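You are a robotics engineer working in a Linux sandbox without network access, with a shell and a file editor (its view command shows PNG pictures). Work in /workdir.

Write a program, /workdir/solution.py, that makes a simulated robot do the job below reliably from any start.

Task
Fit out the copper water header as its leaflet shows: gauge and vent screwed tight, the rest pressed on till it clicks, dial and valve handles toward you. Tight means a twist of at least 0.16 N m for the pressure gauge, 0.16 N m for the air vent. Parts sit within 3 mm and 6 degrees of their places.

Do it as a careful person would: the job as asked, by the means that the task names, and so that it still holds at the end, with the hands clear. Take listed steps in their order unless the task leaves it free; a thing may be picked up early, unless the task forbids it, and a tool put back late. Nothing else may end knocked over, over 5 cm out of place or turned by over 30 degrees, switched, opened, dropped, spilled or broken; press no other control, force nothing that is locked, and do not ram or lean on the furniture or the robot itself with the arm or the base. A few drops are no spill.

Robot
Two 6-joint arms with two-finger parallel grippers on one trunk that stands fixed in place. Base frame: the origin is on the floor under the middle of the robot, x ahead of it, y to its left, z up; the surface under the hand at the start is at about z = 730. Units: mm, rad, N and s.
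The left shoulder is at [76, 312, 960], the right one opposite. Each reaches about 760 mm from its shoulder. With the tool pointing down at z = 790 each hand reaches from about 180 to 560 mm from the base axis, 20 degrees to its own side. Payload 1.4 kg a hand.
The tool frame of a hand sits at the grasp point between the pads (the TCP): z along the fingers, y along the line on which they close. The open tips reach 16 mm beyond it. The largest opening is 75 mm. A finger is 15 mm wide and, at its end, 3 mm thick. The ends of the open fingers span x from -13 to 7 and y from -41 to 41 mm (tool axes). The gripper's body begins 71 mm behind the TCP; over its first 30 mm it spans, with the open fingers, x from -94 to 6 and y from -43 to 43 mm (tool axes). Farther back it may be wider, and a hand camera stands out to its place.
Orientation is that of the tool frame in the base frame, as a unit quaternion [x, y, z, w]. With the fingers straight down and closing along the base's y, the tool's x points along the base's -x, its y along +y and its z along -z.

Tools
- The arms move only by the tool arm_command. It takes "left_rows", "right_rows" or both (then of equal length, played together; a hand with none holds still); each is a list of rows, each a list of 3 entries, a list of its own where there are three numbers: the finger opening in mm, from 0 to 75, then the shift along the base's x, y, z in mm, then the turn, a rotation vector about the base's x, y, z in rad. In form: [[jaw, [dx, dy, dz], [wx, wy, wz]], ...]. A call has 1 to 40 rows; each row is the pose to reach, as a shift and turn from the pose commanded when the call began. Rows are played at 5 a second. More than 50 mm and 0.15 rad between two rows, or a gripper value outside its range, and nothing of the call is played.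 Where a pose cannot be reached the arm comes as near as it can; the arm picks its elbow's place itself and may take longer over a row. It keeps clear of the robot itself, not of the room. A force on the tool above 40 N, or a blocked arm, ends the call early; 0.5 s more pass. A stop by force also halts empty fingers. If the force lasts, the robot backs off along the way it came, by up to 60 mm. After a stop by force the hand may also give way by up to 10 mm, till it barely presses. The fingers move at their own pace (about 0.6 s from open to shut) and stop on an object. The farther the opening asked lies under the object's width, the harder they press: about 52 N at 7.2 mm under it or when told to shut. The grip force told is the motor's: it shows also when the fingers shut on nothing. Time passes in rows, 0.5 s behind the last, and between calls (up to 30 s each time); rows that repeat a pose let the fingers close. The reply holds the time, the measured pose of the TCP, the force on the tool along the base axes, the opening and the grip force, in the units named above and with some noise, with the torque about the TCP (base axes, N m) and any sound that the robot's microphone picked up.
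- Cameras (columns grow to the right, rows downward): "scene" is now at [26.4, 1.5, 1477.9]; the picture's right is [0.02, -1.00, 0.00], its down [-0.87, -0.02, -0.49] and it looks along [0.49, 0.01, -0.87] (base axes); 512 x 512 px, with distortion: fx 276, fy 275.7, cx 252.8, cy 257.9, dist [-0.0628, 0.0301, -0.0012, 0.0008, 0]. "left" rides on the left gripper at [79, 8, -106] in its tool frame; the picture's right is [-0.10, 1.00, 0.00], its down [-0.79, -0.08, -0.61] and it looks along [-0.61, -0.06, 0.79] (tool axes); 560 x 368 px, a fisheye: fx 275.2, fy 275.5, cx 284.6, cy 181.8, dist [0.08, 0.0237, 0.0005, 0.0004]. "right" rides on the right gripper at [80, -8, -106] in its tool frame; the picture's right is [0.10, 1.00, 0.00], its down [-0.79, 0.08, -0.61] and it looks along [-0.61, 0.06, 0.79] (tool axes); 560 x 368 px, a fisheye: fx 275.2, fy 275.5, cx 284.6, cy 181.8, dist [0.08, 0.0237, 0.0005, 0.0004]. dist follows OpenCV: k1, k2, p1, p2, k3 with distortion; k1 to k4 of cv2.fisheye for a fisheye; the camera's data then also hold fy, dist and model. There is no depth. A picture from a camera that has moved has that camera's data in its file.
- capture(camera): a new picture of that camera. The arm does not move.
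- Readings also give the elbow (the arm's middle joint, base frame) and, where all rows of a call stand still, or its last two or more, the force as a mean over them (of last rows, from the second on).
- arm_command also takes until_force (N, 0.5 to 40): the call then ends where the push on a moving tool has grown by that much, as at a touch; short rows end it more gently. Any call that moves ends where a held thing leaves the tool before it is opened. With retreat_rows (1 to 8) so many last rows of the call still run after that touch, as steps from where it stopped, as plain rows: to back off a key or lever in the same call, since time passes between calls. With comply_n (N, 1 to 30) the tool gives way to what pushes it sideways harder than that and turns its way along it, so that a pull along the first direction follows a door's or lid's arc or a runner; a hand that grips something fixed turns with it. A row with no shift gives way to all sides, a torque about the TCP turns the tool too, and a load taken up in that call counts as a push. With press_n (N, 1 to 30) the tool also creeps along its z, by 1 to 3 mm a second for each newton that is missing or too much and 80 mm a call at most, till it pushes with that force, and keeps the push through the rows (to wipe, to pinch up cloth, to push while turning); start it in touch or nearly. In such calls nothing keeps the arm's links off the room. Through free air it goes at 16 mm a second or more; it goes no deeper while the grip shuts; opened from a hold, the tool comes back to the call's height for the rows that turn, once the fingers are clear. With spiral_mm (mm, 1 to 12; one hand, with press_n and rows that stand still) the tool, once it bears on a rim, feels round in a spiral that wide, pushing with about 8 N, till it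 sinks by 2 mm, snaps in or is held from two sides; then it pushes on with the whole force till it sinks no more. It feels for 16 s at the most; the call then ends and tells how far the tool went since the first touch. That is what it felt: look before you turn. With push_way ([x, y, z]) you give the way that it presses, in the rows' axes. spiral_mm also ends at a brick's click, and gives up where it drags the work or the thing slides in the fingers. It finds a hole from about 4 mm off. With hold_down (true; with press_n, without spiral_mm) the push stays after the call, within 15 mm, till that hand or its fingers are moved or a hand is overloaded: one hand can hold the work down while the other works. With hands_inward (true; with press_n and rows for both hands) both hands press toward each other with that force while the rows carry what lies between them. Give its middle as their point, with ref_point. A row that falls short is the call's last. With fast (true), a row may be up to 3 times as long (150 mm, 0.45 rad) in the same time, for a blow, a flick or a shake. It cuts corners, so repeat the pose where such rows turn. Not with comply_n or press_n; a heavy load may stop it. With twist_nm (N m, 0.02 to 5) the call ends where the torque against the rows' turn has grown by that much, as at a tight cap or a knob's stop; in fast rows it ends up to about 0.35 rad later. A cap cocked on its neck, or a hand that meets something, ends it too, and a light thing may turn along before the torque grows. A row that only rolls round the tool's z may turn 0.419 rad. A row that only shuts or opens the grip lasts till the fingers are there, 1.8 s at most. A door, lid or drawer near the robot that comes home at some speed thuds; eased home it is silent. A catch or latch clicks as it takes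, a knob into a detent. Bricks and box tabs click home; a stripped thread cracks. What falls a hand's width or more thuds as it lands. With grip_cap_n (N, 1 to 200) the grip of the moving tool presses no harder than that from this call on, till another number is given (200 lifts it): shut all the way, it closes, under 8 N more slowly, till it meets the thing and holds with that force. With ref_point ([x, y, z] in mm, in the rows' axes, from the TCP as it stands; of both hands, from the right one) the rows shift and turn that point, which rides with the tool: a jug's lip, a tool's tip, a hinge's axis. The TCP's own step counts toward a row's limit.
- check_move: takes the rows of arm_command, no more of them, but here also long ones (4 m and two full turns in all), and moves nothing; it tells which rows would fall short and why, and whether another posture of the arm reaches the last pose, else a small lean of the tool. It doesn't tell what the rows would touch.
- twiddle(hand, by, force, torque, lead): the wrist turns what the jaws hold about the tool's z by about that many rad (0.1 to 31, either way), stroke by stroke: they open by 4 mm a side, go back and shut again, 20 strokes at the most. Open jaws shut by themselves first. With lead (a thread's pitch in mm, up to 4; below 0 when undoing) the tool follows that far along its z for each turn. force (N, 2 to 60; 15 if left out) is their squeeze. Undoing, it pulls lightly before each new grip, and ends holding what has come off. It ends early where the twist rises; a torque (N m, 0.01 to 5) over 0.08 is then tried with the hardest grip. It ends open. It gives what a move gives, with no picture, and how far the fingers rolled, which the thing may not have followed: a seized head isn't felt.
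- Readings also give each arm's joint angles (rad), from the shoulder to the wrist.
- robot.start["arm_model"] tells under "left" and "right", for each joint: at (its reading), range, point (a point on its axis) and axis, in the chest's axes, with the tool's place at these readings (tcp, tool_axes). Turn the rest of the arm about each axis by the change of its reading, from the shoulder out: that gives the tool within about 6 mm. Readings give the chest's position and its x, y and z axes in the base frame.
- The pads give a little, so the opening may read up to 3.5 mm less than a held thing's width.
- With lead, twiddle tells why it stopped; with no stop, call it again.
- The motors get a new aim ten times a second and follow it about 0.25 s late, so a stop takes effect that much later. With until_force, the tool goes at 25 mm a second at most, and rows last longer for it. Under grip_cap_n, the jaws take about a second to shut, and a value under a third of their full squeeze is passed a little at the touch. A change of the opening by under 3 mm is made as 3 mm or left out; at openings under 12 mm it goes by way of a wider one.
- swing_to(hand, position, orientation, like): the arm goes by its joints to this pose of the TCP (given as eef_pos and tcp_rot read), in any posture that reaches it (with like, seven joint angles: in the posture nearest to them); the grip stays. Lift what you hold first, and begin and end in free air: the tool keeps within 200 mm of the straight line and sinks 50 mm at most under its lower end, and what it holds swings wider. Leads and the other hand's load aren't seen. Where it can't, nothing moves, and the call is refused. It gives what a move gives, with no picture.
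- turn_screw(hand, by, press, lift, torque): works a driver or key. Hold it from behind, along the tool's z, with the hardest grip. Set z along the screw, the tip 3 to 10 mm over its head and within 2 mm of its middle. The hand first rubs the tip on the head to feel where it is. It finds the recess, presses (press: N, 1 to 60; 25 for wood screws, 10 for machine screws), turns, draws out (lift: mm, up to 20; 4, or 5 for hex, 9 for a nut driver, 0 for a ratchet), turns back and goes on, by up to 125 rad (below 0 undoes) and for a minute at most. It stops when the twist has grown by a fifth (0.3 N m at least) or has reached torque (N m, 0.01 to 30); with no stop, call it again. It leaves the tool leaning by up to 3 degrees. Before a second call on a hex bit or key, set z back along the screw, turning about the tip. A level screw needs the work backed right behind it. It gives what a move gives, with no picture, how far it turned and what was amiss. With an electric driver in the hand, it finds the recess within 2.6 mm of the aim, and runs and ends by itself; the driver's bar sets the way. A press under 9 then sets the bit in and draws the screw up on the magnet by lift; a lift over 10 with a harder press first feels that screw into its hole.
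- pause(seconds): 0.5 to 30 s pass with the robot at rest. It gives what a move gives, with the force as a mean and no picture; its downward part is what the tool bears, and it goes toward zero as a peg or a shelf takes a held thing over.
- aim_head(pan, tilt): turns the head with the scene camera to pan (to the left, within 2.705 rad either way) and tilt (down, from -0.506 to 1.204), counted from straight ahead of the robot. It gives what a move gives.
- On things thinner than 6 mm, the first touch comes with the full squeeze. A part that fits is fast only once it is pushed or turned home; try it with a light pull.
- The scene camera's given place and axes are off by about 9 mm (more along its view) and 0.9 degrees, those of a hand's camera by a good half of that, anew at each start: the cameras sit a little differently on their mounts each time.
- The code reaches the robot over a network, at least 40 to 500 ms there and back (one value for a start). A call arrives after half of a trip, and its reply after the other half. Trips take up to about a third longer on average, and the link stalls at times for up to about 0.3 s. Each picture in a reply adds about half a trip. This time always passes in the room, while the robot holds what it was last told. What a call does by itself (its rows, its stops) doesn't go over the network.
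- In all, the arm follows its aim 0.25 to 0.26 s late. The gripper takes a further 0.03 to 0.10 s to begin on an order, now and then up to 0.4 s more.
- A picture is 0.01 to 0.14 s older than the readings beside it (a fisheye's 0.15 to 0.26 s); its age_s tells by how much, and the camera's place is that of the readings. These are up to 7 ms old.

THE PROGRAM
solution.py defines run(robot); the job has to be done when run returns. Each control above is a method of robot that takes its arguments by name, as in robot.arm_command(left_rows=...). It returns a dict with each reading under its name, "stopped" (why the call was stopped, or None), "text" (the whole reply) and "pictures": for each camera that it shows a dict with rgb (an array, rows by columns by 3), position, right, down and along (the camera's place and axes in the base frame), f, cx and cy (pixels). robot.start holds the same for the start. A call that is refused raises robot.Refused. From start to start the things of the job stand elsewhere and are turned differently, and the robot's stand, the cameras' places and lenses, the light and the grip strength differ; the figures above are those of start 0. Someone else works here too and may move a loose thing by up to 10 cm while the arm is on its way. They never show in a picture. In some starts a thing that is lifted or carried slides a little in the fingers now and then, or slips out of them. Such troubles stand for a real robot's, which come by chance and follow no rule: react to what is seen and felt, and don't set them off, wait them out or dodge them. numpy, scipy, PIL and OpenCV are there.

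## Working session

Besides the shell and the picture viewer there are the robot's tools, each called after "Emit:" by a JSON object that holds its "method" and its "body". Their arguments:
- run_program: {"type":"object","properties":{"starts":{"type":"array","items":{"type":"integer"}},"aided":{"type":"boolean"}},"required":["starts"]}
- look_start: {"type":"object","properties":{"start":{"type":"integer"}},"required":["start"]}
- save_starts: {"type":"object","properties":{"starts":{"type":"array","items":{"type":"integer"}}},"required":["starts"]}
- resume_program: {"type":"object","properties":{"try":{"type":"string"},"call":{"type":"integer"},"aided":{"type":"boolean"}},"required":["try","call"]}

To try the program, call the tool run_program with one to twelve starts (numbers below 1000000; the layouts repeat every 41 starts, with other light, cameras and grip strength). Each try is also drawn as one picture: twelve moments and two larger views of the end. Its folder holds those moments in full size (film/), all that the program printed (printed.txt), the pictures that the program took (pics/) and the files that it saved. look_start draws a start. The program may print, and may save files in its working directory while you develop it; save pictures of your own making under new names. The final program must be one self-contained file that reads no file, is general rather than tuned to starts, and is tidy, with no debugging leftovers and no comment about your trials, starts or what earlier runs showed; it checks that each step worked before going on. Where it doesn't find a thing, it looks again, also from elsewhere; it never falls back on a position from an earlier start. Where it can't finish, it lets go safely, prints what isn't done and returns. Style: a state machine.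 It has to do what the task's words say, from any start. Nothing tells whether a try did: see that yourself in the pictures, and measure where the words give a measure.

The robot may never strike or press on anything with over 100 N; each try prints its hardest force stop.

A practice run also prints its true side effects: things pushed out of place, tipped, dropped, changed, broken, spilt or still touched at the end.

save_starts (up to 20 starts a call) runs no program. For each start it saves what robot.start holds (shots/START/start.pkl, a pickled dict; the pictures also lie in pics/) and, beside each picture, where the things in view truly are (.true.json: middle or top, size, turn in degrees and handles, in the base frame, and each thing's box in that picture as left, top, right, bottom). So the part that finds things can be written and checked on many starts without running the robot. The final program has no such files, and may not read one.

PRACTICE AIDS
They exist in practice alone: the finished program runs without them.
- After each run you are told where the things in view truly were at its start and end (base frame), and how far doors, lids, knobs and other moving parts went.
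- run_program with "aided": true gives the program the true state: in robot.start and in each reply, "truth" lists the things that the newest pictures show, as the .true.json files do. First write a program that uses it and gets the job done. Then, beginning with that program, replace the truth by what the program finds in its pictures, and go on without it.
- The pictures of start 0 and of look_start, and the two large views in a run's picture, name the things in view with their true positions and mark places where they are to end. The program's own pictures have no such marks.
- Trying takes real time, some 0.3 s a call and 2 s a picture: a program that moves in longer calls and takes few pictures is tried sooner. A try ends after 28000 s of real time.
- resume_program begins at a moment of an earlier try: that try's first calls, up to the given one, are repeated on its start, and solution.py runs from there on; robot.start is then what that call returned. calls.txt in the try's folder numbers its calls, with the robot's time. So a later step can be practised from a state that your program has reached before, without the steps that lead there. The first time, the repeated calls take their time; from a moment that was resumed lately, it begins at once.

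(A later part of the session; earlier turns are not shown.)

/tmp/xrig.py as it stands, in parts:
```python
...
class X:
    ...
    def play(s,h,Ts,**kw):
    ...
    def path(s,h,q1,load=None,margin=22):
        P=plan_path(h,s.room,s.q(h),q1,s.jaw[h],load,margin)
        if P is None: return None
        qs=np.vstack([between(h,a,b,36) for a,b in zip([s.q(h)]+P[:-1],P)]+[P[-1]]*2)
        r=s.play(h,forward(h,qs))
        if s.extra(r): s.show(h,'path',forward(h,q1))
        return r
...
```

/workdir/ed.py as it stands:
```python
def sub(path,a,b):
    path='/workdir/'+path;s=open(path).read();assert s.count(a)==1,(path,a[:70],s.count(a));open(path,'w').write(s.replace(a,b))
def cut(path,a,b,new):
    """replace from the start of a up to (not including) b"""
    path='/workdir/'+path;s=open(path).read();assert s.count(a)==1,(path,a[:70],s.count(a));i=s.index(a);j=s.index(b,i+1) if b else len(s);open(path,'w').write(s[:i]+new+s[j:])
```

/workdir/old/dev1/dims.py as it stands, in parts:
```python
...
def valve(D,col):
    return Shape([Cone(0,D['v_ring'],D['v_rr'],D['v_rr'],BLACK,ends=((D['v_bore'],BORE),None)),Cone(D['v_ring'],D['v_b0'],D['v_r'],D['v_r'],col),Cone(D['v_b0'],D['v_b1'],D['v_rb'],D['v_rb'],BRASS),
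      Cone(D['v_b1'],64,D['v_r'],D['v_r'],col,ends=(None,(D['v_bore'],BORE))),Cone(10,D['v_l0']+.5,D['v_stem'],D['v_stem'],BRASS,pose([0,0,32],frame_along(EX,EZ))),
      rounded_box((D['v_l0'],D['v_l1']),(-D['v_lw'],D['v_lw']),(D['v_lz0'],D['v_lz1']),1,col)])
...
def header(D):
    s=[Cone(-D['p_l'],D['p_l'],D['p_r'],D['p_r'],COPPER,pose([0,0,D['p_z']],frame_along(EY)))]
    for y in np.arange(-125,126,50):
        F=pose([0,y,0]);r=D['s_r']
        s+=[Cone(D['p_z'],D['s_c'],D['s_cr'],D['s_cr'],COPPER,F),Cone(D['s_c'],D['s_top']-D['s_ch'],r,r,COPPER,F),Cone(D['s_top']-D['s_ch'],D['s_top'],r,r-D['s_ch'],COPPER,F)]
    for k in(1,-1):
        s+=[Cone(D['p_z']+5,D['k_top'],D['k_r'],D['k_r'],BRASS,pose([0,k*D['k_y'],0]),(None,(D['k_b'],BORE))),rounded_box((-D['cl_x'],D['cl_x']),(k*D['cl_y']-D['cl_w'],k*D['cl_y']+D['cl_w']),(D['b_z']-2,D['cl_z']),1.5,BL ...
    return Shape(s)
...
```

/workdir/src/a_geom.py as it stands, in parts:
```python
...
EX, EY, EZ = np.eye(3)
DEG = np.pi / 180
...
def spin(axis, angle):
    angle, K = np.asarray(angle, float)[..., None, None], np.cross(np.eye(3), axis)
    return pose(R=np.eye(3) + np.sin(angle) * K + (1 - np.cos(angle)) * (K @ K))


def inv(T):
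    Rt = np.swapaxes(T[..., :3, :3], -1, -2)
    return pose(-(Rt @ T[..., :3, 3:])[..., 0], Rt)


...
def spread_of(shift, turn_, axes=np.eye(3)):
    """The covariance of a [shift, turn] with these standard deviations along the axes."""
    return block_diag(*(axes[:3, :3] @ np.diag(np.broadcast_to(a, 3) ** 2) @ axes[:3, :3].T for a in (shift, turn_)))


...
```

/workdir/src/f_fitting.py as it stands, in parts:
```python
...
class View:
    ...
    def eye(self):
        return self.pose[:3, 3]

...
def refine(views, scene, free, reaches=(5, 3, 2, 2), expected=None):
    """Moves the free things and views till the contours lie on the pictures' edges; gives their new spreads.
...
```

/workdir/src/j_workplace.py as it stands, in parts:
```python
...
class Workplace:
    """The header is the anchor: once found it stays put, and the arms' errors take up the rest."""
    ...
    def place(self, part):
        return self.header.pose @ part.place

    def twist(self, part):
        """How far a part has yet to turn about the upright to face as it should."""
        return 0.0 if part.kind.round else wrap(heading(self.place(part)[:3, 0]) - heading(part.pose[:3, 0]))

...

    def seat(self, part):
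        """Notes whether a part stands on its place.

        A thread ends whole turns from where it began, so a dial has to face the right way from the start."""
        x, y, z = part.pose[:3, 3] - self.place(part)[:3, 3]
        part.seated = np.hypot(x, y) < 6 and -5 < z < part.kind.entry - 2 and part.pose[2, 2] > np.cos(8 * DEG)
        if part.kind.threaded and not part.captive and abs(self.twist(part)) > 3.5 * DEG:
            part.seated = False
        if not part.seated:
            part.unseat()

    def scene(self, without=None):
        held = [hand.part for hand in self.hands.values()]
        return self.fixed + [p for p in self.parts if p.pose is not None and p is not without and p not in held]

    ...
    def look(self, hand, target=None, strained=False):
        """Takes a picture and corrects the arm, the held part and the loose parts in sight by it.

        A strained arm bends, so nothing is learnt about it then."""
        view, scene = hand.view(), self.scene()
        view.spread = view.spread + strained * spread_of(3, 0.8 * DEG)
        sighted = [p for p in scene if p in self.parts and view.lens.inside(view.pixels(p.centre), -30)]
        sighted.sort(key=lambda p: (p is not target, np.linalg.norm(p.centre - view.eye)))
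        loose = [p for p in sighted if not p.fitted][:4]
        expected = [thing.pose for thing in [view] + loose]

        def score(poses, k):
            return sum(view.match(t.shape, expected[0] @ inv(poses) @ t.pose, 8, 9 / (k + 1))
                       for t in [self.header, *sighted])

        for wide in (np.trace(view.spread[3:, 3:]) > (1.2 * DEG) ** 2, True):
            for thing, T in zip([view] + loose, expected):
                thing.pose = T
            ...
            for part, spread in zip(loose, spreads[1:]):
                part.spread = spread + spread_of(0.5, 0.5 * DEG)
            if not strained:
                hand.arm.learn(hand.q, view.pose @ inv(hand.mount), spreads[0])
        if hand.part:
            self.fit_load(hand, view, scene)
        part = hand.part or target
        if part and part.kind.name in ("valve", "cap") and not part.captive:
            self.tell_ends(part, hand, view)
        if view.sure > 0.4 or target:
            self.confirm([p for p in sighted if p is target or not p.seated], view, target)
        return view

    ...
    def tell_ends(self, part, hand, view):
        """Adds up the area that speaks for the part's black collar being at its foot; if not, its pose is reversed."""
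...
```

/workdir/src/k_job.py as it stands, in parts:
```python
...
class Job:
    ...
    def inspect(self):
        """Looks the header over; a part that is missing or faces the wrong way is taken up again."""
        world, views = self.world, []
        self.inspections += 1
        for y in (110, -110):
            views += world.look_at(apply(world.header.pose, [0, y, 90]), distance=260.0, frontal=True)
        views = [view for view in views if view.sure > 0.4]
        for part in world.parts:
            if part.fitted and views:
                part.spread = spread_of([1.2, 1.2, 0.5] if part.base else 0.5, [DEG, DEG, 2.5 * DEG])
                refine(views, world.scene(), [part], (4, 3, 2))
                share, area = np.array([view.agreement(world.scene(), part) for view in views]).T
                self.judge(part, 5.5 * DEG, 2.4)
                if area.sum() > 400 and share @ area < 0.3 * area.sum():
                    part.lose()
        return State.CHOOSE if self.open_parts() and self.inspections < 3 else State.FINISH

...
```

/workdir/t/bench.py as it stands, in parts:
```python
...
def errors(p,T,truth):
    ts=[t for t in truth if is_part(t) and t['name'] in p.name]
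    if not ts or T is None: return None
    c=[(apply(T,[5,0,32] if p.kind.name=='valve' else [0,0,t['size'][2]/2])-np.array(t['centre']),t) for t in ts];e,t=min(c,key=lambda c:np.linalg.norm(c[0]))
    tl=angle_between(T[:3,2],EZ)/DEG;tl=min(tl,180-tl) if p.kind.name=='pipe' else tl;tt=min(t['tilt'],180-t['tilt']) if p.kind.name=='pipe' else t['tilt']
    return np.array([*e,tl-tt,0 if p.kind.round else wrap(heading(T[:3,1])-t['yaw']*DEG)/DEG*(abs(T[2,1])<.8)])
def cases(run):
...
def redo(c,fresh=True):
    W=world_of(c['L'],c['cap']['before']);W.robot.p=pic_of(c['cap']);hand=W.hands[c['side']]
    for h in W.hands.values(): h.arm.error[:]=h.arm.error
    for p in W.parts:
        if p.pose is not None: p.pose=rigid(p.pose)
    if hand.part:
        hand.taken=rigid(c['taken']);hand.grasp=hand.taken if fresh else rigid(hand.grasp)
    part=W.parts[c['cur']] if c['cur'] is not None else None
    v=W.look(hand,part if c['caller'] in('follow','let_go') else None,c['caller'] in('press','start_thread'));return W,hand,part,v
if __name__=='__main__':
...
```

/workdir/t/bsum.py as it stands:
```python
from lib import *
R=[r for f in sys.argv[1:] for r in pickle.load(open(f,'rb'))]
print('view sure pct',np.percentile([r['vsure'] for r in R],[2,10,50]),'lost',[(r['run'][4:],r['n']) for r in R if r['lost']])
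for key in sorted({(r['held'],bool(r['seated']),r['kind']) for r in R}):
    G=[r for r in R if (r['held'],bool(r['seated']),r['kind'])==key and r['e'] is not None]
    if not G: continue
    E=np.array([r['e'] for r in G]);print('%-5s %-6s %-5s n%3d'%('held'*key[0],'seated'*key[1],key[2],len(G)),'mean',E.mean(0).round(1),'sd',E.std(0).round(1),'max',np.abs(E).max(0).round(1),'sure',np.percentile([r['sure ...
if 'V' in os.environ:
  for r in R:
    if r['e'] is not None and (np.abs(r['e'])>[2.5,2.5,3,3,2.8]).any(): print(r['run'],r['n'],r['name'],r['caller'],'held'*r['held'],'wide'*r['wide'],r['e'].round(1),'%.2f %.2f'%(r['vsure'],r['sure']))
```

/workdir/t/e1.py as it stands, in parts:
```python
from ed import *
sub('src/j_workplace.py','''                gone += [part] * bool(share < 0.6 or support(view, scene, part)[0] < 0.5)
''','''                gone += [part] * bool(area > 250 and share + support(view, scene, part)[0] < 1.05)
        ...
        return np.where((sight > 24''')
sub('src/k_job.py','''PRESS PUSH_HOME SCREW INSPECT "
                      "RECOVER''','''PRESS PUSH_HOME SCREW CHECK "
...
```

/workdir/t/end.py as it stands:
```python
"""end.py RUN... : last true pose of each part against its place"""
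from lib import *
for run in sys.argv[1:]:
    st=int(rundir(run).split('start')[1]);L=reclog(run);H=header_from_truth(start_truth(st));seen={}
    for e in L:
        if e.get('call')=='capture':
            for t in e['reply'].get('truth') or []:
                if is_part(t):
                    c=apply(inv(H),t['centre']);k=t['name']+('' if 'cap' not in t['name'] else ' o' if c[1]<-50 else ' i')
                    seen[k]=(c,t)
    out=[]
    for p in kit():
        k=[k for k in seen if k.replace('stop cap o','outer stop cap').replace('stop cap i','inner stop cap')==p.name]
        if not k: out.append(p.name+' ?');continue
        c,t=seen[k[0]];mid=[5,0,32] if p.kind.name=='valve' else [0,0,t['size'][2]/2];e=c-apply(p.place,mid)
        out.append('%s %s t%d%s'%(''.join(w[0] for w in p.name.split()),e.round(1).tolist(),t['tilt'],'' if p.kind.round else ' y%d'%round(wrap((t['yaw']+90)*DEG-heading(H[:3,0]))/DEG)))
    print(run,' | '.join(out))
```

View /workdir/v/a.png

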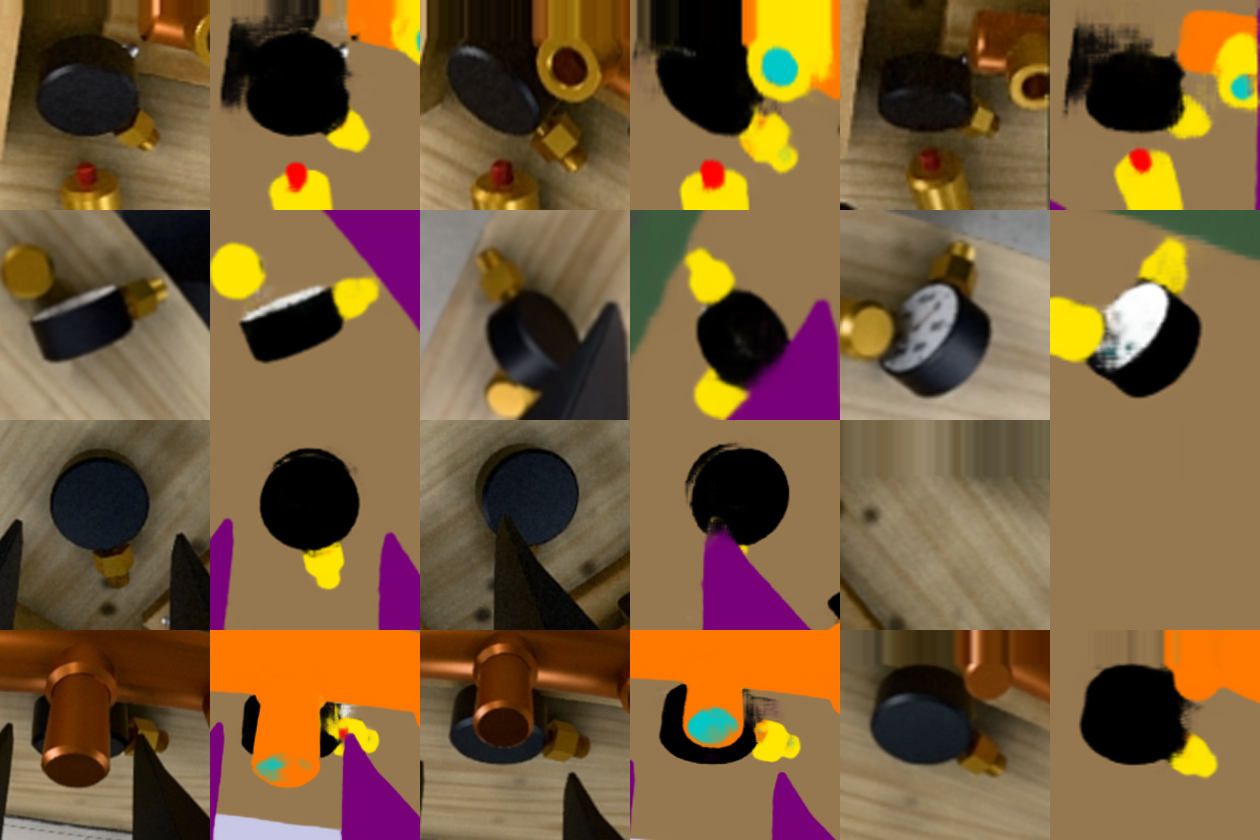

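```bash
cd /workdir; ls runs/*/rec.pkl | wc -l; ./py t/end.py $(cd runs; ls -d 045_*); sed -i "s/c\['caller'\] in('press','start_thread')/c['caller'] in('press','straighten','start_thread')/" t/bench.py; time IF="c['cur']>=8 and c['caller'] in('straighten','let_go')" ./py t/bench.py b1.pkl 1 045_start161 045_start138 045_start149 045_start155 045_start146 045_start129; V=1 ./py t/bsum.py b1.pkl; cat lab2e.txt
```

```text
67
045_start125 pg [0.0, 0.0, 0.5] t0 y1 | av [0.0, 0.0, 0.0] t0 | osc [0.0, 0.0, 0.0] t0 | isc [0.0, 0.0, 0.0] t0 | ov [0.0, 0.0, 0.0] t1 y0 | wv [-13.0, -307.0, -81.0] t90 y-2 | bv [0.0, 0.0, 0.0] t0 y0 | rv [0.0, 0.0, 0.0] t1 y0 | op [1.0, 1.0, 0.0] t1 | wp [-45.0, 310.0, -96.0] t0 | bp [0.0, 0.0, 0.0] t0 | rp [-1.0, 1.0, 0.0] t1
045_start126 pg [0.0, 0.0, 0.5] t0 y0 | av [0.0, 0.0, 0.0] t0 | osc [0.0, 0.0, 0.0] t0 | isc [0.0, 0.0, 0.0] t0 | ov [0.0, 1.0, 0.0] t1 y-1 | wv [127.0, -246.0, -81.0] t90 y105 | bv [0.0, 0.0, 0.0] t1 y0 | rv [0.0, 0.0, 0.0] t1 y1 | op [0.0, 1.0, 0.0] t1 | wp [-45.0, 310.0, -96.0] t0 | bp [-1.0, 1.0, 0.0] t1 | rp [-1.0, 1.0, 0.0] t1
045_start129 pg [-191.0, -66.0, -73.5] t69 y-139 | av [0.0, 0.0, 0.0] t0 | osc [0.0, 0.0, 0.0] t0 | isc [0.0, 0.0, 0.0] t0 | ov [0.0, -1.0, 0.0] t1 y1 | wv [0.0, 0.0, 0.0] t0 y-1 | bv [0.0, 0.0, 0.0] t0 y0 | rv [0.0, 0.0, 0.0] t1 y1 | op [1.0, -2.0, 0.0] t1 | wp [0.0, 0.0, 0.0] t0 | bp [0.0, 0.0, 0.0] t0 | rp [0.0, -1.0, 0.0] t1
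045_start137 pg [0.0, 0.0, 0.5] t0 y1 | av [0.0, 0.0, 0.0] t0 | osc [0.0, 0.0, 0.0] t0 | isc [0.0, 0.0, 0.0] t0 | ov [0.0, 0.0, 0.0] t0 y0 | wv [1.0, -1.0, 0.0] t2 y2 | bv [0.0, 0.0, 0.0] t1 y1 | rv [0.0, 0.0, 0.0] t1 y1 | op [0.0, 0.0, 0.0] t0 | wp [3.0, -5.0, 26.0] t12 | bp [-95.0, 210.0, -96.0] t0 | rp [5.0, 160.0, -96.0] t0
045_start138 pg [0.0, 0.0, 0.5] t0 y-2 | av [0.0, 0.0, 0.0] t0 | osc [0.0, 0.0, 0.0] t0 | isc [0.0, 0.0, 0.0] t0 | ov [0.0, 0.0, 0.0] t1 y0 | wv [0.0, 0.0, 0.0] t0 y-1 | bv [-1.0, 0.0, 0.0] t1 y1 | rv [0.0, 0.0, 0.0] t1 y0 | op [1.0, 0.0, 0.0] t1 | wp [0.0, 0.0, 0.0] t0 | bp [-2.0, 1.0, 0.0] t1 | rp [-1.0, 1.0, 0.0] t1
045_start143 pg [52.0, -408.0, -76.5] t76 y53 | av [0.0, 0.0, 0.0] t0 | osc [0.0, 0.0, 0.0] t0 | isc [0.0, 0.0, 0.0] t0 | ov [0.0, 1.0, 0.0] t1 y-1 | wv [0.0, 0.0, 0.0] t1 y1 | bv [0.0, 0.0, 0.0] t1 y1 | rv [0.0, 0.0, 0.0] t1 y0 | op [0.0, 2.0, 0.0] t1 | wp [-1.0, -1.0, 0.0] t1 | bp [-1.0, 1.0, 0.0] t1 | rp [-1.0, 1.0, 0.0] t1
045_start146 pg [0.0, 0.0, 0.5] t0 y-1 | av [0.0, 0.0, 0.0] t0 | osc [0.0, 0.0, 0.0] t0 | isc [0.0, 0.0, 0.0] t0 | ov [0.0, 0.0, 0.0] t1 y0 | wv [0.0, 0.0, 0.0] t0 y0 | bv [0.0, 0.0, 0.0] t1 y0 | rv [-120.0, -236.0, -60.0] t0 y-24 | op [55.0, 360.0, -96.0] t0 | wp [-45.0, 310.0, -96.0] t0 | bp [-95.0, 210.0, -96.0] t0 | rp [5.0, 160.0, -96.0] t0
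045_start148 pg [0.0, 0.0, 0.5] t0 y0 | av [0.0, 0.0, 0.0] t0 | osc [0.0, 0.0, 0.0] t0 | isc [0.0, 0.0, 0.0] t0 | ov [0.0, 0.0, 0.0] t1 y1 | wv [-1.0, 0.0, 0.0] t1 y0 | bv [0.0, 0.0, 0.0] t0 y-1 | rv [0.0, 1.0, 0.0] t2 y0 | op [0.0, 1.0, 0.0] t1 | wp [186.0, -56.0, -139.0] t90 | bp [0.0, 0.0, 0.0] t0 | rp [-1.0, 2.0, 0.0] t2
045_start149 pg [0.0, 0.0, 0.5] t0 y-1 | av [0.0, 0.0, 0.0] t0 | osc [0.0, 0.0, 0.0] t0 | isc [0.0, 0.0, 0.0] t0 | ov [1.0, 0.0, 0.0] t2 y-1 | wv [0.0, 0.0, 0.0] t0 y-3 | bv [0.0, 0.0, 0.0] t0 y0 | rv [0.0, 0.0, 0.0] t0 y0 | op [2.0, -1.0, 0.0] t2 | wp [0.0, 1.0, 0.0] t0 | bp [0.0, 0.0, 0.0] t0 | rp [0.0, 0.0, 0.0] t0
045_start154 pg [-28.0, -420.0, -70.5] t103 y142 | av [0.0, 0.0, 0.0] t0 | osc [0.0, 0.0, 0.0] t0 | isc [0.0, 0.0, 0.0] t0 | ov [0.0, 0.0, 0.0] t1 y0 | wv [0.0, 0.0, 0.0] t1 y-1 | bv [0.0, 0.0, 0.0] t0 y0 | rv [0.0, 0.0, 0.0] t0 y1 | op [0.0, -1.0, 0.0] t1 | wp [-1.0, 0.0, 0.0] t1 | bp [0.0, 0.0, 0.0] t0 | rp [0.0, 0.0, 0.0] t0
045_start155 pg [0.0, 0.0, 0.5] t0 y-2 | av [0.0, 0.0, 0.0] t0 | osc [0.0, 0.0, 0.0] t0 | isc [0.0, 0.0, 0.0] t0 | ov [0.0, 0.0, 0.0] t0 y0 | wv [0.0, 0.0, 0.0] t1 y1 | bv [0.0, 0.0, 0.0] t0 y1 | rv [0.0, 1.0, 0.0] t1 y1 | op [0.0, 0.0, 0.0] t0 | wp [1.0, 0.0, 0.0] t1 | bp [0.0, 0.0, 0.0] t0 | rp [-1.0, 2.0, 0.0] t1
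045_start161 pg [0.0, 0.0, 0.5] t0 y0 | av [0.0, 0.0, 0.0] t0 | osc [0.0, 0.0, 0.0] t0 | isc [0.0, 0.0, 0.0] t0 | ov [1.0, 0.0, 0.0] t2 y0 | wv [0.0, 0.0, 0.0] t0 y1 | bv [0.0, 0.0, 0.0] t1 y0 | rv [0.0, 0.0, 0.0] t0 y1 | op [3.0, 1.0, 0.0] t2 | wp [0.0, 0.0, 0.0] t0 | bp [-1.0, 1.0, 0.0] t1 | rp [0.0, 0.0, 0.0] t0
view sure pct [0.59 0.8  0.91] lost []
             pipe  n  2 mean [-0.4  0.6  0.2  1.2  0. ] sd [0.  0.2 0.2 0.3 0. ] max [0.5 0.9 0.3 1.5 0. ] sure [0.92 0.92 0.96] wide 0
      seated pipe  n 20 mean [-0.2  0.2 -0.   0.2  0. ] sd [0.8 0.8 0.3 0.7 0. ] max [2.  2.6 0.6 1.8 0. ] sure [0.45 0.79 0.92] wide 0
held  seated pipe  n 32 mean [-0.5  0.4 -0.1  0.2  0. ] sd [1.3 1.3 0.7 1.4 0. ] max [3.  3.3 2.5 5.6 0. ] sure [0.62 0.7  0.78] wide 1
045_start161 859 white pipe straighten held wide [-0.2 -0.2 -0.5  5.6  0. ] 0.59 0.71
045_start138 1350 blue pipe straighten held  [ 2.5 -1.9 -1.3 -0.5  0. ] 0.88 0.75
045_start149 808 orange pipe straighten held  [-3.   2.8  0.2 -0.3  0. ] 0.96 0.94
045_start149 810 orange pipe straighten held  [-2.9  1.7  0.1 -0.4  0. ] 0.84 0.82
045_start129 729 orange pipe straighten held  [-2.2  2.7 -0.1 -0.9  0. ] 0.85 0.89
045_start129 731 orange pipe straighten held  [-1.7  3.3  0.  -1.2  0. ] 0.72 0.73
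045_start129 734 orange pipe let_go   [-1.   2.6 -0.1 -0.7  0. ] 0.84 0.80
046_start205 17 of 17 bad 0 17s
046_start206 16 of 16 bad 0 13s
real	0m46.383s
user	0m43.882s
sys	0m0.951s
```

```bash
cd /workdir; cat src/c_things.py; sed -n 1,200p src/a_geom.py | grep -n "def " ; grep -n "def spread_of" -A8 src/*.py | head -12; grep -n "def world_of" -A22 lib.py rec.py; grep -n "def looks" -A10 lib.py; grep -n "class Arm" -A62 src/g_kinematics.py
```

```text
# --------------------------------------------------------------------------
# The kit.  A part's frame sits at its lower end, z along it, x toward its handle or dial.
# The header's frame sits on the bench under its middle, y toward the gauge's end.
# --------------------------------------------------------------------------

BENCH_Z = 730.0
STUB_TOP, SOCKET_TOP = 81.0, 65.0


def collet(material):
    return [Cone(0, 1, 12.9, 12.9, material, ends=((8.2, BORE), None)), Cone(1, 5.5, 13, 13, BLACK)]


def threaded_foot():
    return [Cone(0, 11, 5.6, 5.6, BRASS), hexagon(11, 23, 18, BRASS)]


def valve_shape(colour):
    return Shape(collet(colour) + [
        Cone(5.5, 22, 12.9, 12.9, colour), Cone(22, 42, 12.6, 12.6, BRASS),
        Cone(42, 64, 12.9, 12.9, colour, ends=(None, (8.2, BORE))),
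        Cone(12, 18.5, 3, 3, BRASS, pose([0, 0, 32], frame_along(EX, EZ))),
        rounded_box((18, 23), (-5, 5), (16, 48), 1.3, colour)])


def pipe_shape(colour):
    return Shape([Cone(0, 90, 7.7, 7.7, colour, ends=((5.7, BORE), (5.7, BORE)))])


def cap_shape():
    return Shape(collet(BRASS) + [Cone(5.5, 26.8, 12.9, 12.9, BRASS), Cone(26.8, 30, 12.9, 10, BRASS)])


def vent_shape():
    return Shape(threaded_foot() + [Cone(23, 26, 13, 15.8, BRASS), Cone(26, 60, 15.8, 15.8, BRASS),
                                    Cone(60, 63, 15.8, 13, BRASS), Cone(63, 72, 4.6, 4.6, RED)])


def gauge_shape():
    case = pose([0, 0, 51], frame_along(EX, EZ))
    return Shape(threaded_foot() + [
        Cone(23, 29, 5, 5, BRASS), Cone(-11, -9.5, 22.3, 23.8, BLACK, case), Cone(-9.5, 9.5, 23.8, 23.8, BLACK, case),
        Cone(9.5, 11, 23.8, 22.5, BLACK, case, (None, (21.9, DIAL)))])


def header_shape():
    solids = [Cone(-213, 213, 14.1, 14.1, COPPER, pose([0, 0, 33.1], frame_along(EY)))]
    for y in range(-125, 126, 50):
        at = pose([0, y, 0])
        solids += [Cone(38, 53, 10.4, 10.4, COPPER, at), Cone(53, 55, 10.4, 8.4, COPPER, at),
                   Cone(55, STUB_TOP - 1, 7.7, 7.7, COPPER, at), Cone(STUB_TOP - 1, STUB_TOP, 7.7, 6.7, COPPER, at)]
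    for side in (1, -1):
        solids += [Cone(38, SOCKET_TOP, 11.9, 11.9, BRASS, pose([0, 190 * side, 0]), (None, (6.5, BORE))),
                   rounded_box((-20, 20), (158 * side - 7.2, 158 * side + 7.2), (12, 49.7), 1.5, BLACK)]
    return Shape(solids)


HEADER = header_shape()
TIMBER = Shape([box((-30, 30), (-225, 225), (0, 14), WOOD), box((-125, 84), (265, 305), (0, 28), WOOD),
                box((-125, 84), (-305, -265), (0, 28), WOOD)])
LEAFLET = Shape([Block([[x + d, y, z] for x, z in ((0, 3), (143, 263)) for y in (-210, 210) for d in (0, 1)], PAPER)])
OTHER_KIT = Shape([box((-118, -92), (392, 418), (0, 15), OTHER), box((-48, -22), (392, 418), (0, 15), OTHER),
                   box((50, 100), (386, 409), (0, 31), OTHER), box((-165, 140), (460, 820), (0, 62), OTHER),
                   Block([[x, y, z] for x, z in ((195, 0), (338, 265), (390, 0)) for y in (370, 795)], OTHER)])
BENCH_LOW, BENCH_HIGH = np.array([-222.0, -350.0]), np.array([480.0, 868.0])
PLATE = Shape([box((-100, 156), (-436, 436), (790, 860), ROBOT)])
20:def unit(v):
24:def wrap(angle):
28:def angle_between(a, b):
32:def turn(rotvec):
37:def rotvec_of(R):
41:def pose(p=(0, 0, 0), R=np.eye(3)):
48:def spin(axis, angle):
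53:def inv(T):
58:def rigid(T):
63:def apply(T, points):
71:def nudge(shift, rotvec, centre):
77:def spread_of(shift, turn_, axes=np.eye(3)):
82:def difference(T, origin, centre):
88:def line(start, goal, step, swing):
96:def raised(T, height):
100:def frame_along(z, x_hint=EX):
108:def heading(v):
112:def grid(*axes):
src/a_geom.py:77:def spread_of(shift, turn_, axes=np.eye(3)):
src/a_geom.py-78-    """The covariance of a [shift, turn] with these standard deviations along the axes."""
src/a_geom.py-79-    return block_diag(*(axes[:3, :3] @ np.diag(np.broadcast_to(a, 3) ** 2) @ axes[:3, :3].T for a in (shift, turn_)))
src/a_geom.py-80-
src/a_geom.py-81-
src/a_geom.py-82-def difference(T, origin, centre):
src/a_geom.py-83-    """The [shift, turn] that nudge needs to bring origin to T."""
src/a_geom.py-84-    motion = T @ inv(origin)
src/a_geom.py-85-    return np.concatenate([apply(motion, centre) - centre, rotvec_of(motion)], -1)
lib.py:91:def world_of(L,S):
lib.py-92-    W=Workplace(Fake(L[0]['start']));restore(W,S);return W
lib.py-93-def cam_of(W,k,p=None):
lib.py-94-    p=p or pic_of(k['e'])
lib.py-95-    if k['side']=='scene': return Cam(p,stated_pose(p))
lib.py-96-    h=W.hands[k['side']];v=Cam(p,k['view']);v.riders=[Thing(finger_shape(round(h.width,1)),h.fingers.pose)]
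lib.py-97-    return v
84:def looks(L):
85-    """list of dict(n,p,side,before,after,view)"""
86-    out=[]
87-    for e in L:
88-        if e.get('call')=='capture': out.append(dict(n=e['n'],e=e,side=e['args']['camera'],before=e['before'],after=None,view=None))
89-        elif 'view' in e and out: out[-1].update(after=e['world'],view=e['view'])
90-    return out
91-def world_of(L,S):
92-    W=Workplace(Fake(L[0]['start']));restore(W,S);return W
93-def cam_of(W,k,p=None):
94-    p=p or pic_of(k['e'])
73:class Arm:
74-    """An arm's true geometry, learnt from its camera: a Kalman filter over what the readings leave out.
75-
76-    The errors are the shoulder's shift and turn, lasting joint offsets, and the joints' play."""
77-
78-    LASTING = np.concatenate([[12, 12, 3], np.array([0.4, 0.6, 1.2, 0.5, 1.0, 1.2, 1.5, 1.3, 3.0]) * DEG])
79-    PLAY = np.array([0.16, 0.12, 0.2, 0.25, 0.2, 0.2]) * DEG
80-
81-    def __init__(self, side):
82-        self.side = side
83-        self.error, self.spread = np.zeros(18), np.diag(np.concatenate([self.LASTING, self.PLAY]) ** 2)
84-
85-    def _base(self, error):
86-        return nudge(error[:3], error[3:6], shoulder(self.side))
87-
88-    def frames(self, q, error=None):
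89-        error = self.error if error is None else error
90-        return links(self.side, q + error[6:12] + error[12:], self._base(error))
91-
92-    def tool(self, q):
93-        return self.frames(q)[-1]
94-
95-    def solve(self, T):
96-        """The joint readings at which the tool truly has these poses, and their room to the limits."""
97-        return inverse(self.side, inv(self._base(self.error)) @ T, self.error[6:12] + self.error[12:])
98-
99-    def moved(self, way):
100-        """The play is partly forgotten when the joints have gone so far."""
101-        keep = np.concatenate([np.ones(12), np.full(6, max(1 - 20 * way, 0.8) * np.exp(-way / 0.4))])
102-        self.error = self.error * keep
103-        self.spread = self.spread * np.outer(keep, keep)
104-        self.spread[12:, 12:] += np.diag(self.PLAY ** 2 * (1 - keep[12:] ** 2))
105-
106-    def slope(self, q):
107-        """How the tool shifts and turns with each error."""
108-        T = self.tool(q)
109-        return np.stack([difference(self.frames(q, self.error + 1e-4 * e)[-1], T, T[:3, 3]) / 1e-4
110-                         for e in np.eye(18)], 1)
111-
112-    def doubt(self, q):
113-        J = self.slope(q)
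114-        return J @ self.spread @ J.T
115-
116-    def learn(self, q, seen, spread):
117-        """Take in that the tool is at seen, with this spread; no picture is trusted beyond its own flaws."""
118-        J, T = self.slope(q), self.tool(q)
119-        doubt = J @ self.spread @ J.T
120-        news = np.linalg.inv(spread) - np.linalg.inv(doubt)
121-        news = news @ np.linalg.inv(np.eye(6) + spread_of(0.5, 0.2 * DEG) @ news)
122-        gain = self.spread @ J.T @ np.linalg.inv(doubt)
123-        self.error = self.error + gain @ difference(seen, T, T[:3, 3])
124-        self.spread = self.spread - gain @ (doubt - np.linalg.inv(np.linalg.inv(doubt) + news)) @ gain.T
125-
126-
127-# A finger, level by level along the tool's z: its thickness, and how far back it reaches along x.
128-FINGER_Z = np.array([-59.2, -47.2, -39.2, -31.2, -21.2, -12.2, 2.8, 8.8, 12.8, 14.8])
129-FINGER_THICK = np.array([24.2, 22.7, 19.1, 15.8, 11.5, 7.7, 4.8, 3.7, 3.0, 2.4])
130-FINGER_BACK = np.array([-62.0, -51.6, -43.5, -35.8, -30.5, -24.6, -14.9, -9.5, -5.9, -3.9])
131-FINGER_FRONT, FINGER_TIP = 7.3, 15.5
132-
133-
134-@lru_cache(8)
135-def finger_shape(opening):
```

```bash
cd /workdir; cat > t/ins.py <<'E'
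import sys;sys.path.insert(0,'/workdir/t')
from bench import *
Workplace.find=lambda *a,**k:False
def hinged(part,pivot,tw=2.5):
    lever=np.eye(6);lever[:3,3:]=np.cross(part.centre-pivot,np.eye(3))
    return lever@spread_of(.5,[1.5*DEG,1.5*DEG,tw*DEG])@lever.T+spread_of(.01,.7*DEG)
res={}
for run in sys.argv[1:]:
    C=[c for c in cases(run) if c['state']=='INSPECT'][:2]
    if len(C)<2: continue
    vs=[];truth={}
    for c in C:
        W,hand,_,v=redo(c,False);vs.append(v)
        for t in c['cap']['reply'].get('truth') or []: truth[t['name']]=t
    D=c['H']@inv(W.header.pose);F=[p for p in W.parts if p.fitted];P0=[p.pose for p in F];V0=[v.pose for v in vs];pipes=[p for p in F if p.base and p.name in truth]
    def reset():
        for p,T in zip(F+vs,P0+V0): p.pose=T
    def note(k): res.setdefault(k,[]).extend(errors(p,D@p.pose,truth.values())[:2] for p in pipes);return np.array(res[k][len(res[k])-len(pipes):]).round(1).tolist()
    note('none')
    for p in F: p.spread=spread_of([1.2,1.2,.5] if p.base else .5,[DEG,DEG,2.5*DEG]);refine(vs,W.scene(),[p],(4,3,2))
    a=note('now');reset()
    for p in F: p.spread=hinged(p,W.place(p.base or p)[:3,3]) if p.kind.name in('pipe','valve') else spread_of(.2,[.2*DEG,.2*DEG,3*DEG])
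    for p in F: refine(vs,W.scene(),[p],(4,3,2))
    note('hinged');reset()
    for v in vs: v.spread=spread_of(2,.5*DEG)
    refine(vs,W.scene(),vs+F,(4,3,2,2),V0+[W.place(p)@spin(EZ,-W.twist(p)) for p in F]);b=note('joint');print(run,a,b)
for k,e in res.items(): e=np.array(e);print(k,len(e),e.mean(0),e.std(0),np.abs(e).max(0))
E
./py t/ins.py $(cd runs; ls -d 045_* 039_*); tail -1 lab2e.txt
```

```text
046_start209 17 of 17 bad 0 16sTraceback (most recent call last):
  File "/workdir/t/ins.py", line 9, in <module>
    C=[c for c in cases(run) if c['state']=='INSPECT'][:2]
                  ~~~~~^^^^^
  File "/workdir/t/bench.py", line 11, in cases
    st=int(rundir(run).split('start')[1]);L=reclog(run);H=header_from_truth(start_truth(st));taken=None
                                            ~~~~~~^^^^^
  File "/workdir/lib.py", line 81, in reclog
    def reclog(run): return read_log(rundir(run)+'/rec.pkl')
                            ~~~~~~~~^^^^^^^^^^^^^^^^^^^^^^^^
  File "<string>", line 37, in read_log
FileNotFoundError: [Errno 2] No such file or directory: '/workdir/runs/039_start45/rec.pkl'
```

```bash
cd /workdir; ./py t/ins.py $(cd runs; ls -d 045_*); tail -1 lab2e.txt
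```

```text
045_start125 [[0.3, -0.8], [0.2, -0.1], [0.6, -0.0]] [[-0.0, -0.2], [0.7, -0.1], [0.5, 0.1]]
045_start126 [[0.5, -0.9], [0.4, -0.8], [0.8, -0.3]] [[0.2, -0.5], [0.2, -0.6], [1.0, -0.1]]
045_start129 [[0.5, 0.2], [-0.1, -0.2], [0.1, 0.1], [-0.2, 0.4]] [[0.2, 0.7], [-0.4, 0.2], [0.0, 0.1], [-0.4, 0.4]]
045_start138 [[-0.5, -0.7], [-0.0, -0.1], [1.7, -1.0], [0.4, -0.5]] [[-0.3, -0.4], [0.1, 0.2], [1.7, -0.8], [0.6, -0.3]]
045_start143 [[0.1, -0.9], [0.8, 0.5], [0.1, -0.7], [0.4, -0.9]] [[0.0, -0.6], [0.7, 0.6], [0.2, -0.5], [0.5, -0.6]]
045_start148 [[-0.1, -0.8], [-0.2, -0.6], [0.6, -0.4]] [[-0.2, -0.6], [0.1, -0.5], [0.2, -0.3]]
045_start149 [[-0.5, -0.5], [0.2, -0.8], [-0.0, -0.1], [-0.1, -0.2]] [[-0.4, -0.3], [0.5, -0.7], [0.1, -0.1], [0.2, -0.2]]
045_start154 [[0.4, 0.2], [0.6, -0.6], [-0.1, -0.2], [-0.6, -0.4]] [[0.3, 0.4], [0.5, -0.6], [0.0, -0.3], [-0.5, -0.7]]
045_start155 [[0.1, -0.2], [-0.7, -0.4], [0.1, -0.1], [0.1, -0.7]] [[0.1, -0.1], [-0.3, -0.6], [0.4, -0.0], [0.5, -0.6]]
045_start161 [[-0.5, -0.8], [-0.2, -0.3], [1.0, -1.1], [0.1, -0.3]] [[-0.5, -0.3], [-0.3, 0.1], [1.0, -0.9], [0.3, -0.3]]
none 37 [ 0.05 -0.14] [0.96 0.93] [3. 2.]
now 37 [ 0.17 -0.41] [0.47 0.4 ] [1.65 1.05]
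hinged 37 [ 0.18 -0.42] [0.42 0.39] [1.39 1.03]
joint 37 [ 0.21 -0.24] [0.47 0.39] [1.74 0.9 ]
046_start211 17 of 17 bad 0 16s
```

```bash
cd /workdir; cat > /tmp/e.py <<'E'
from ed import *
f='src/j_workplace.py'
sub(f,'''    def seat(self, part):
''','''    def play(self, part):
        """The spread of a fitted part's pose: one that is pressed on can lean about its stub, a pipe also in its valve."""
        lean, lever = (1e-4 if part.kind.threaded else 1.5 * DEG), np.eye(6)
        lever[:3, 3:] = np.cross(part.centre - self.place(part.base or part)[:3, 3], np.eye(3))
        return lever @ spread_of(0.4, [lean, lean, 2.5 * DEG]) @ lever.T + spread_of(0.01, (0.7 if part.base else 0.1) * DEG)

    def seat(self, part):
''')
sub(f,'''        loose = [p for p in sighted if not p.fitted][:4]
''','''        loose = [p for p in sighted if not p.fitted or p.kind.name in ("valve", "pipe")][:5]
        for part in [p for p in loose if p.fitted]:
            part.spread = self.play(part)
''')
sub(f,'''            self.tell_ends(part, hand, view)
''','''            self.tell_ends(part, hand, view)
        for part, T in zip(loose, expected[1:]):
            part.pose = T if part.fitted else part.pose
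''')
sub('src/k_job.py','''                part.spread = spread_of([1.2, 1.2, 0.5] if part.base else 0.5, [DEG, DEG, 2.5 * DEG])
''','''                part.spread = world.play(part)
''')
E
PYTHONPATH=. ./py /tmp/e.py; IF="c['cur']>=8 and c['caller'] in('straighten','let_go')" ./py t/bench.py b2.pkl 1 045_start161 045_start138 045_start149 045_start155 045_start146 045_start129; V=1 ./py t/bsum.py b2.pkl
```

```text
view sure pct [0.77 0.86 0.93] lost []
             pipe  n  2 mean [-0.5  0.6  0.2  1.2  0. ] sd [0.1 0.3 0.1 0.3 0. ] max [0.6 1.  0.3 1.5 0. ] sure [0.92 0.92 0.96] wide 0
      seated pipe  n 20 mean [-0.1  0.3 -0.   0.2  0. ] sd [0.8 0.8 0.3 0.7 0. ] max [1.9 2.6 0.6 1.8 0. ] sure [0.45 0.8  0.93] wide 0
held  seated pipe  n 32 mean [-0.5  0.5  0.   0.   0. ] sd [1.4 1.3 0.7 1.  0. ] max [2.7 3.  2.5 2.  0. ] sure [0.62 0.71 0.79] wide 1
045_start138 1350 blue pipe straighten held  [ 2.7 -1.8 -1.3 -0.8  0. ] 0.90 0.75
045_start149 810 orange pipe straighten held  [-2.7  1.5  0.1 -0.4  0. ] 0.96 0.85
045_start129 729 orange pipe straighten held  [-2.4  2.7 -0.  -0.9  0. ] 0.90 0.89
045_start129 731 orange pipe straighten held  [-1.7  3.   0.2 -1.1  0. ] 0.92 0.73
045_start129 734 orange pipe let_go   [-0.9  2.6 -0.  -0.7  0. ] 0.85 0.82
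```

```bash
cd /workdir; cat t/bv.py; ./py t/bv.py 045_start129 2 3 100 729 734
```

```text
"""bv.py RUN cols zoom half n... : redone looks, cropped round the part: raw + painted with overlay"""
from bench import *
Workplace.find=lambda *a,**k:False
_lose=Part.lose;Part.lose=lambda p:None
cols,sc,half=int(sys.argv[2]),int(sys.argv[3]),int(sys.argv[4]);ns=list(map(int,sys.argv[5:]));ims=[]
for c in cases(sys.argv[1]):
    if c['n'] not in ns: continue
    W,hand,part,v=redo(c);rgb=W.robot.p['rgb'];scene=W.scene()+[part]*bool(hand.part);m=np.clip(v.pixels(part.centre).astype(int),half,v.lens.size-half)
    _,_,px,nr,lb=v.contour(scene,[part]);off,su=v.edges(px,nr,lb,2)
    print(c['n'],part.name,'agree',np.round(v.agreement(scene,part),2),'support',np.round(support(v,scene,part),2))
    for im in (rgb,paint(v.shares)):
        im=cv2.resize(im,None,fx=sc,fy=sc,interpolation=cv2.INTER_CUBIC);q=np.rint((px+.5)*sc-.5).astype(int)
        for (x,y),s in zip(q,su): im[y:y+2,x:x+2]=(0,255,0) if s>.25 else (255,0,255)
        im=np.ascontiguousarray(im[(m[1]-half)*sc:(m[1]+half)*sc,(m[0]-half)*sc:(m[0]+half)*sc][::-1,::-1]);cv2.putText(im,str(c['n']),(5,20),0,.7,(0,255,255),2);ims.append(im)
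montage(ims,cols,'a',False)
729 orange pipe agree [  0.97 889.34] support [ 0.89 51.  ]
734 orange pipe agree [   0.95 1008.36] support [  0.82 104.  ]
```

View /workdir/v/a.png

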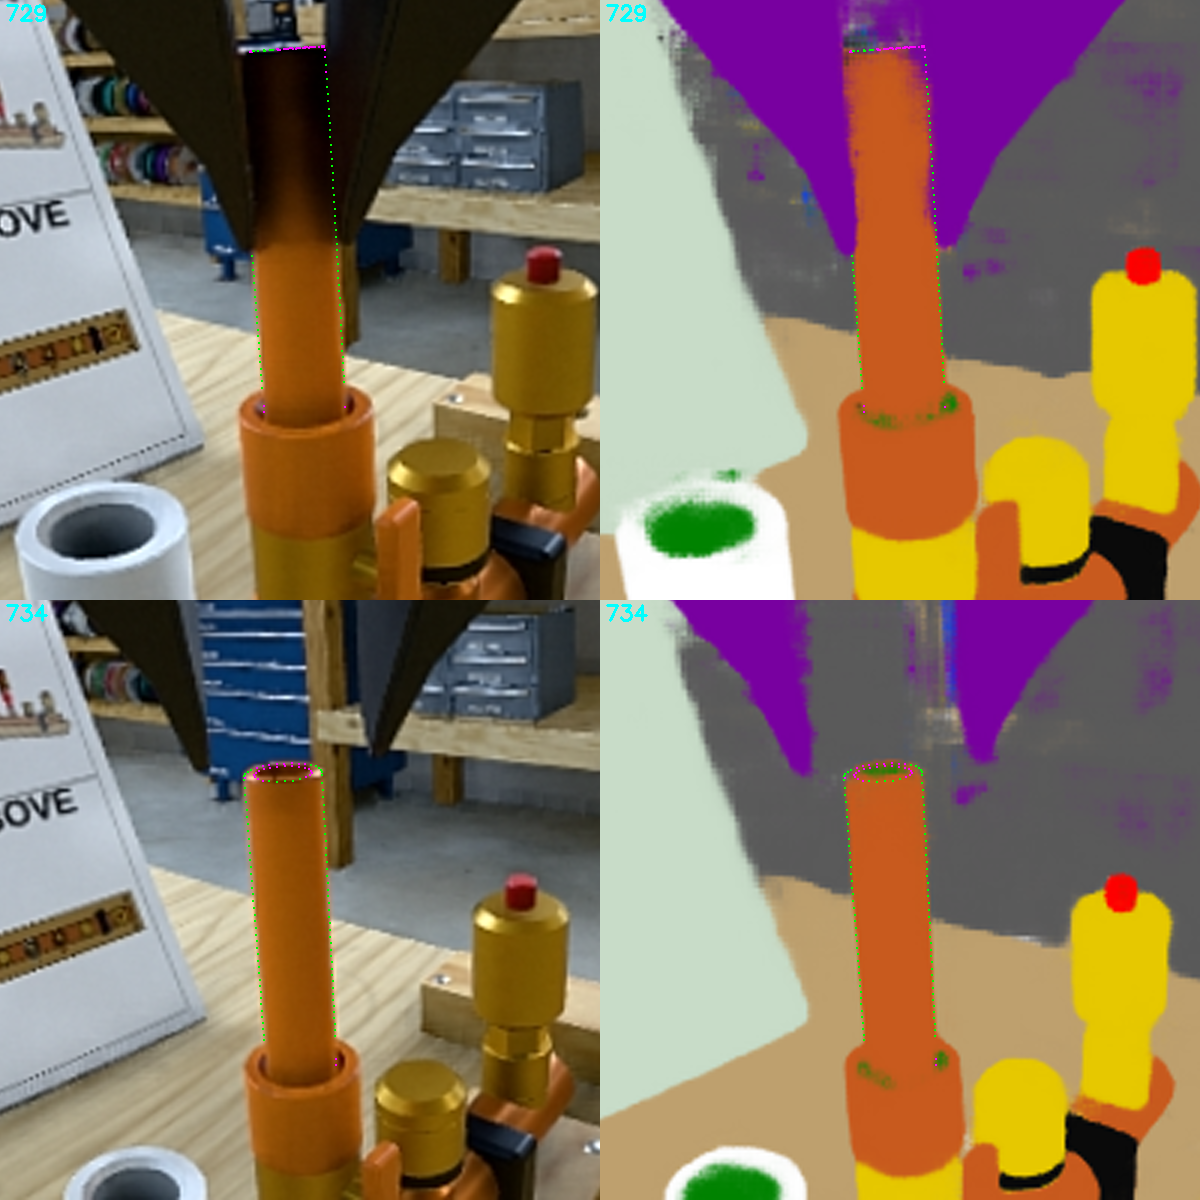

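```bash
cd /workdir; grep -n "class Shape" -A42 src/b_shapes.py | head -70; grep -n "class Thing" -A16 src/b_shapes.py; grep -n "class Cone" -A14 src/b_shapes.py; tail -1 lab2e.txt
```

```text
142:class Shape:
143-    """A rigid union of cones and blocks."""
144-
145-    def __init__(self, solids):
146-        self.solids = solids
147-        self.centres = np.array([s.centre for s in solids])
148-        self.radii = np.array([s.radius for s in solids])
149-        self.centre = (self.centres.min(0) + self.centres.max(0)) / 2
150-        self.radius = (np.linalg.norm(self.centres - self.centre, axis=1) + self.radii).max()
151-        self._surfaces = {}
152-
153-    def distance(self, points):
154-        return np.min([s.distance(points) for s in self.solids], 0)
155-
156-    def surface(self, step):
157-        """Points on the outside, about step apart, with their normals and materials."""
158-        if step not in self._surfaces:
159-            p, n, m = (np.concatenate(a) for a in zip(*(s.surface(step) for s in self.solids)))
160-            outside = self.distance(p + 1.5 * n) > 0
161-            self._surfaces[step] = p[outside], n[outside], m[outside]
162-        return self._surfaces[step]
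163-
164-    def outline(self, eye, step):
165-        return tuple(np.vstack(a) for a in zip(*(s.outline(eye, step) for s in self.solids)))
166-
167-
168-class Thing:
169-    """A shape at a pose, with the covariance of that pose about the shape's centre."""
170-
171-    def __init__(self, shape, T, spread=None):
172-        self.shape, self.pose, self.spread = shape, T, spread
173-
174-    @property
175-    def centre(self):
176-        return apply(self.pose, self.shape.centre)
177-
178-
179-def cast(scene, eye, rays):
180-    """Depth, material and index of the first of the scene's things that each ray meets."""
181-    depth = np.full(len(rays), np.inf)
182-    material, index = np.full(len(rays), -1), np.full(len(rays), -1)
183-
184-    def pointing_at(centre, radius, e, d):
168:class Thing:
169-    """A shape at a pose, with the covariance of that pose about the shape's centre."""
170-
171-    def __init__(self, shape, T, spread=None):
172-        self.shape, self.pose, self.spread = shape, T, spread
173-
174-    @property
175-    def centre(self):
176-        return apply(self.pose, self.shape.centre)
177-
178-
179-def cast(scene, eye, rays):
180-    """Depth, material and index of the first of the scene's things that each ray meets."""
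181-    depth = np.full(len(rays), np.inf)
182-    material, index = np.full(len(rays), -1), np.full(len(rays), -1)
183-
184-    def pointing_at(centre, radius, e, d):
9:class Cone:
10-    """A cut cone from z0 to z1 of its frame; its ends may show a disc of another material."""
11-
12-    def __init__(self, z0, z1, r0, r1, material, frame=np.eye(4), ends=(None, None)):
13-        self.frame = frame @ pose([0, 0, z0])
14-        self.back = inv(self.frame)
15-        self.h, self.r0, self.r1, self.material, self.ends = z1 - z0, r0, r1, material, ends
16-        self.centre = apply(self.frame, [0, 0, self.h / 2])
17-        self.radius = np.hypot(self.h / 2, max(r0, r1))
18-
19-    def cast(self, eye, rays):
20-        e, d = apply(self.back, eye), rays @ self.frame[:3, :3]
21-        k = (self.r1 - self.r0) / self.h
22-        re = self.r0 + k * e[2]
23-        a = d[:, 0] ** 2 + d[:, 1] ** 2 - (k * d[:, 2]) ** 2
047_start220 17 of 17 bad 0 13s
```

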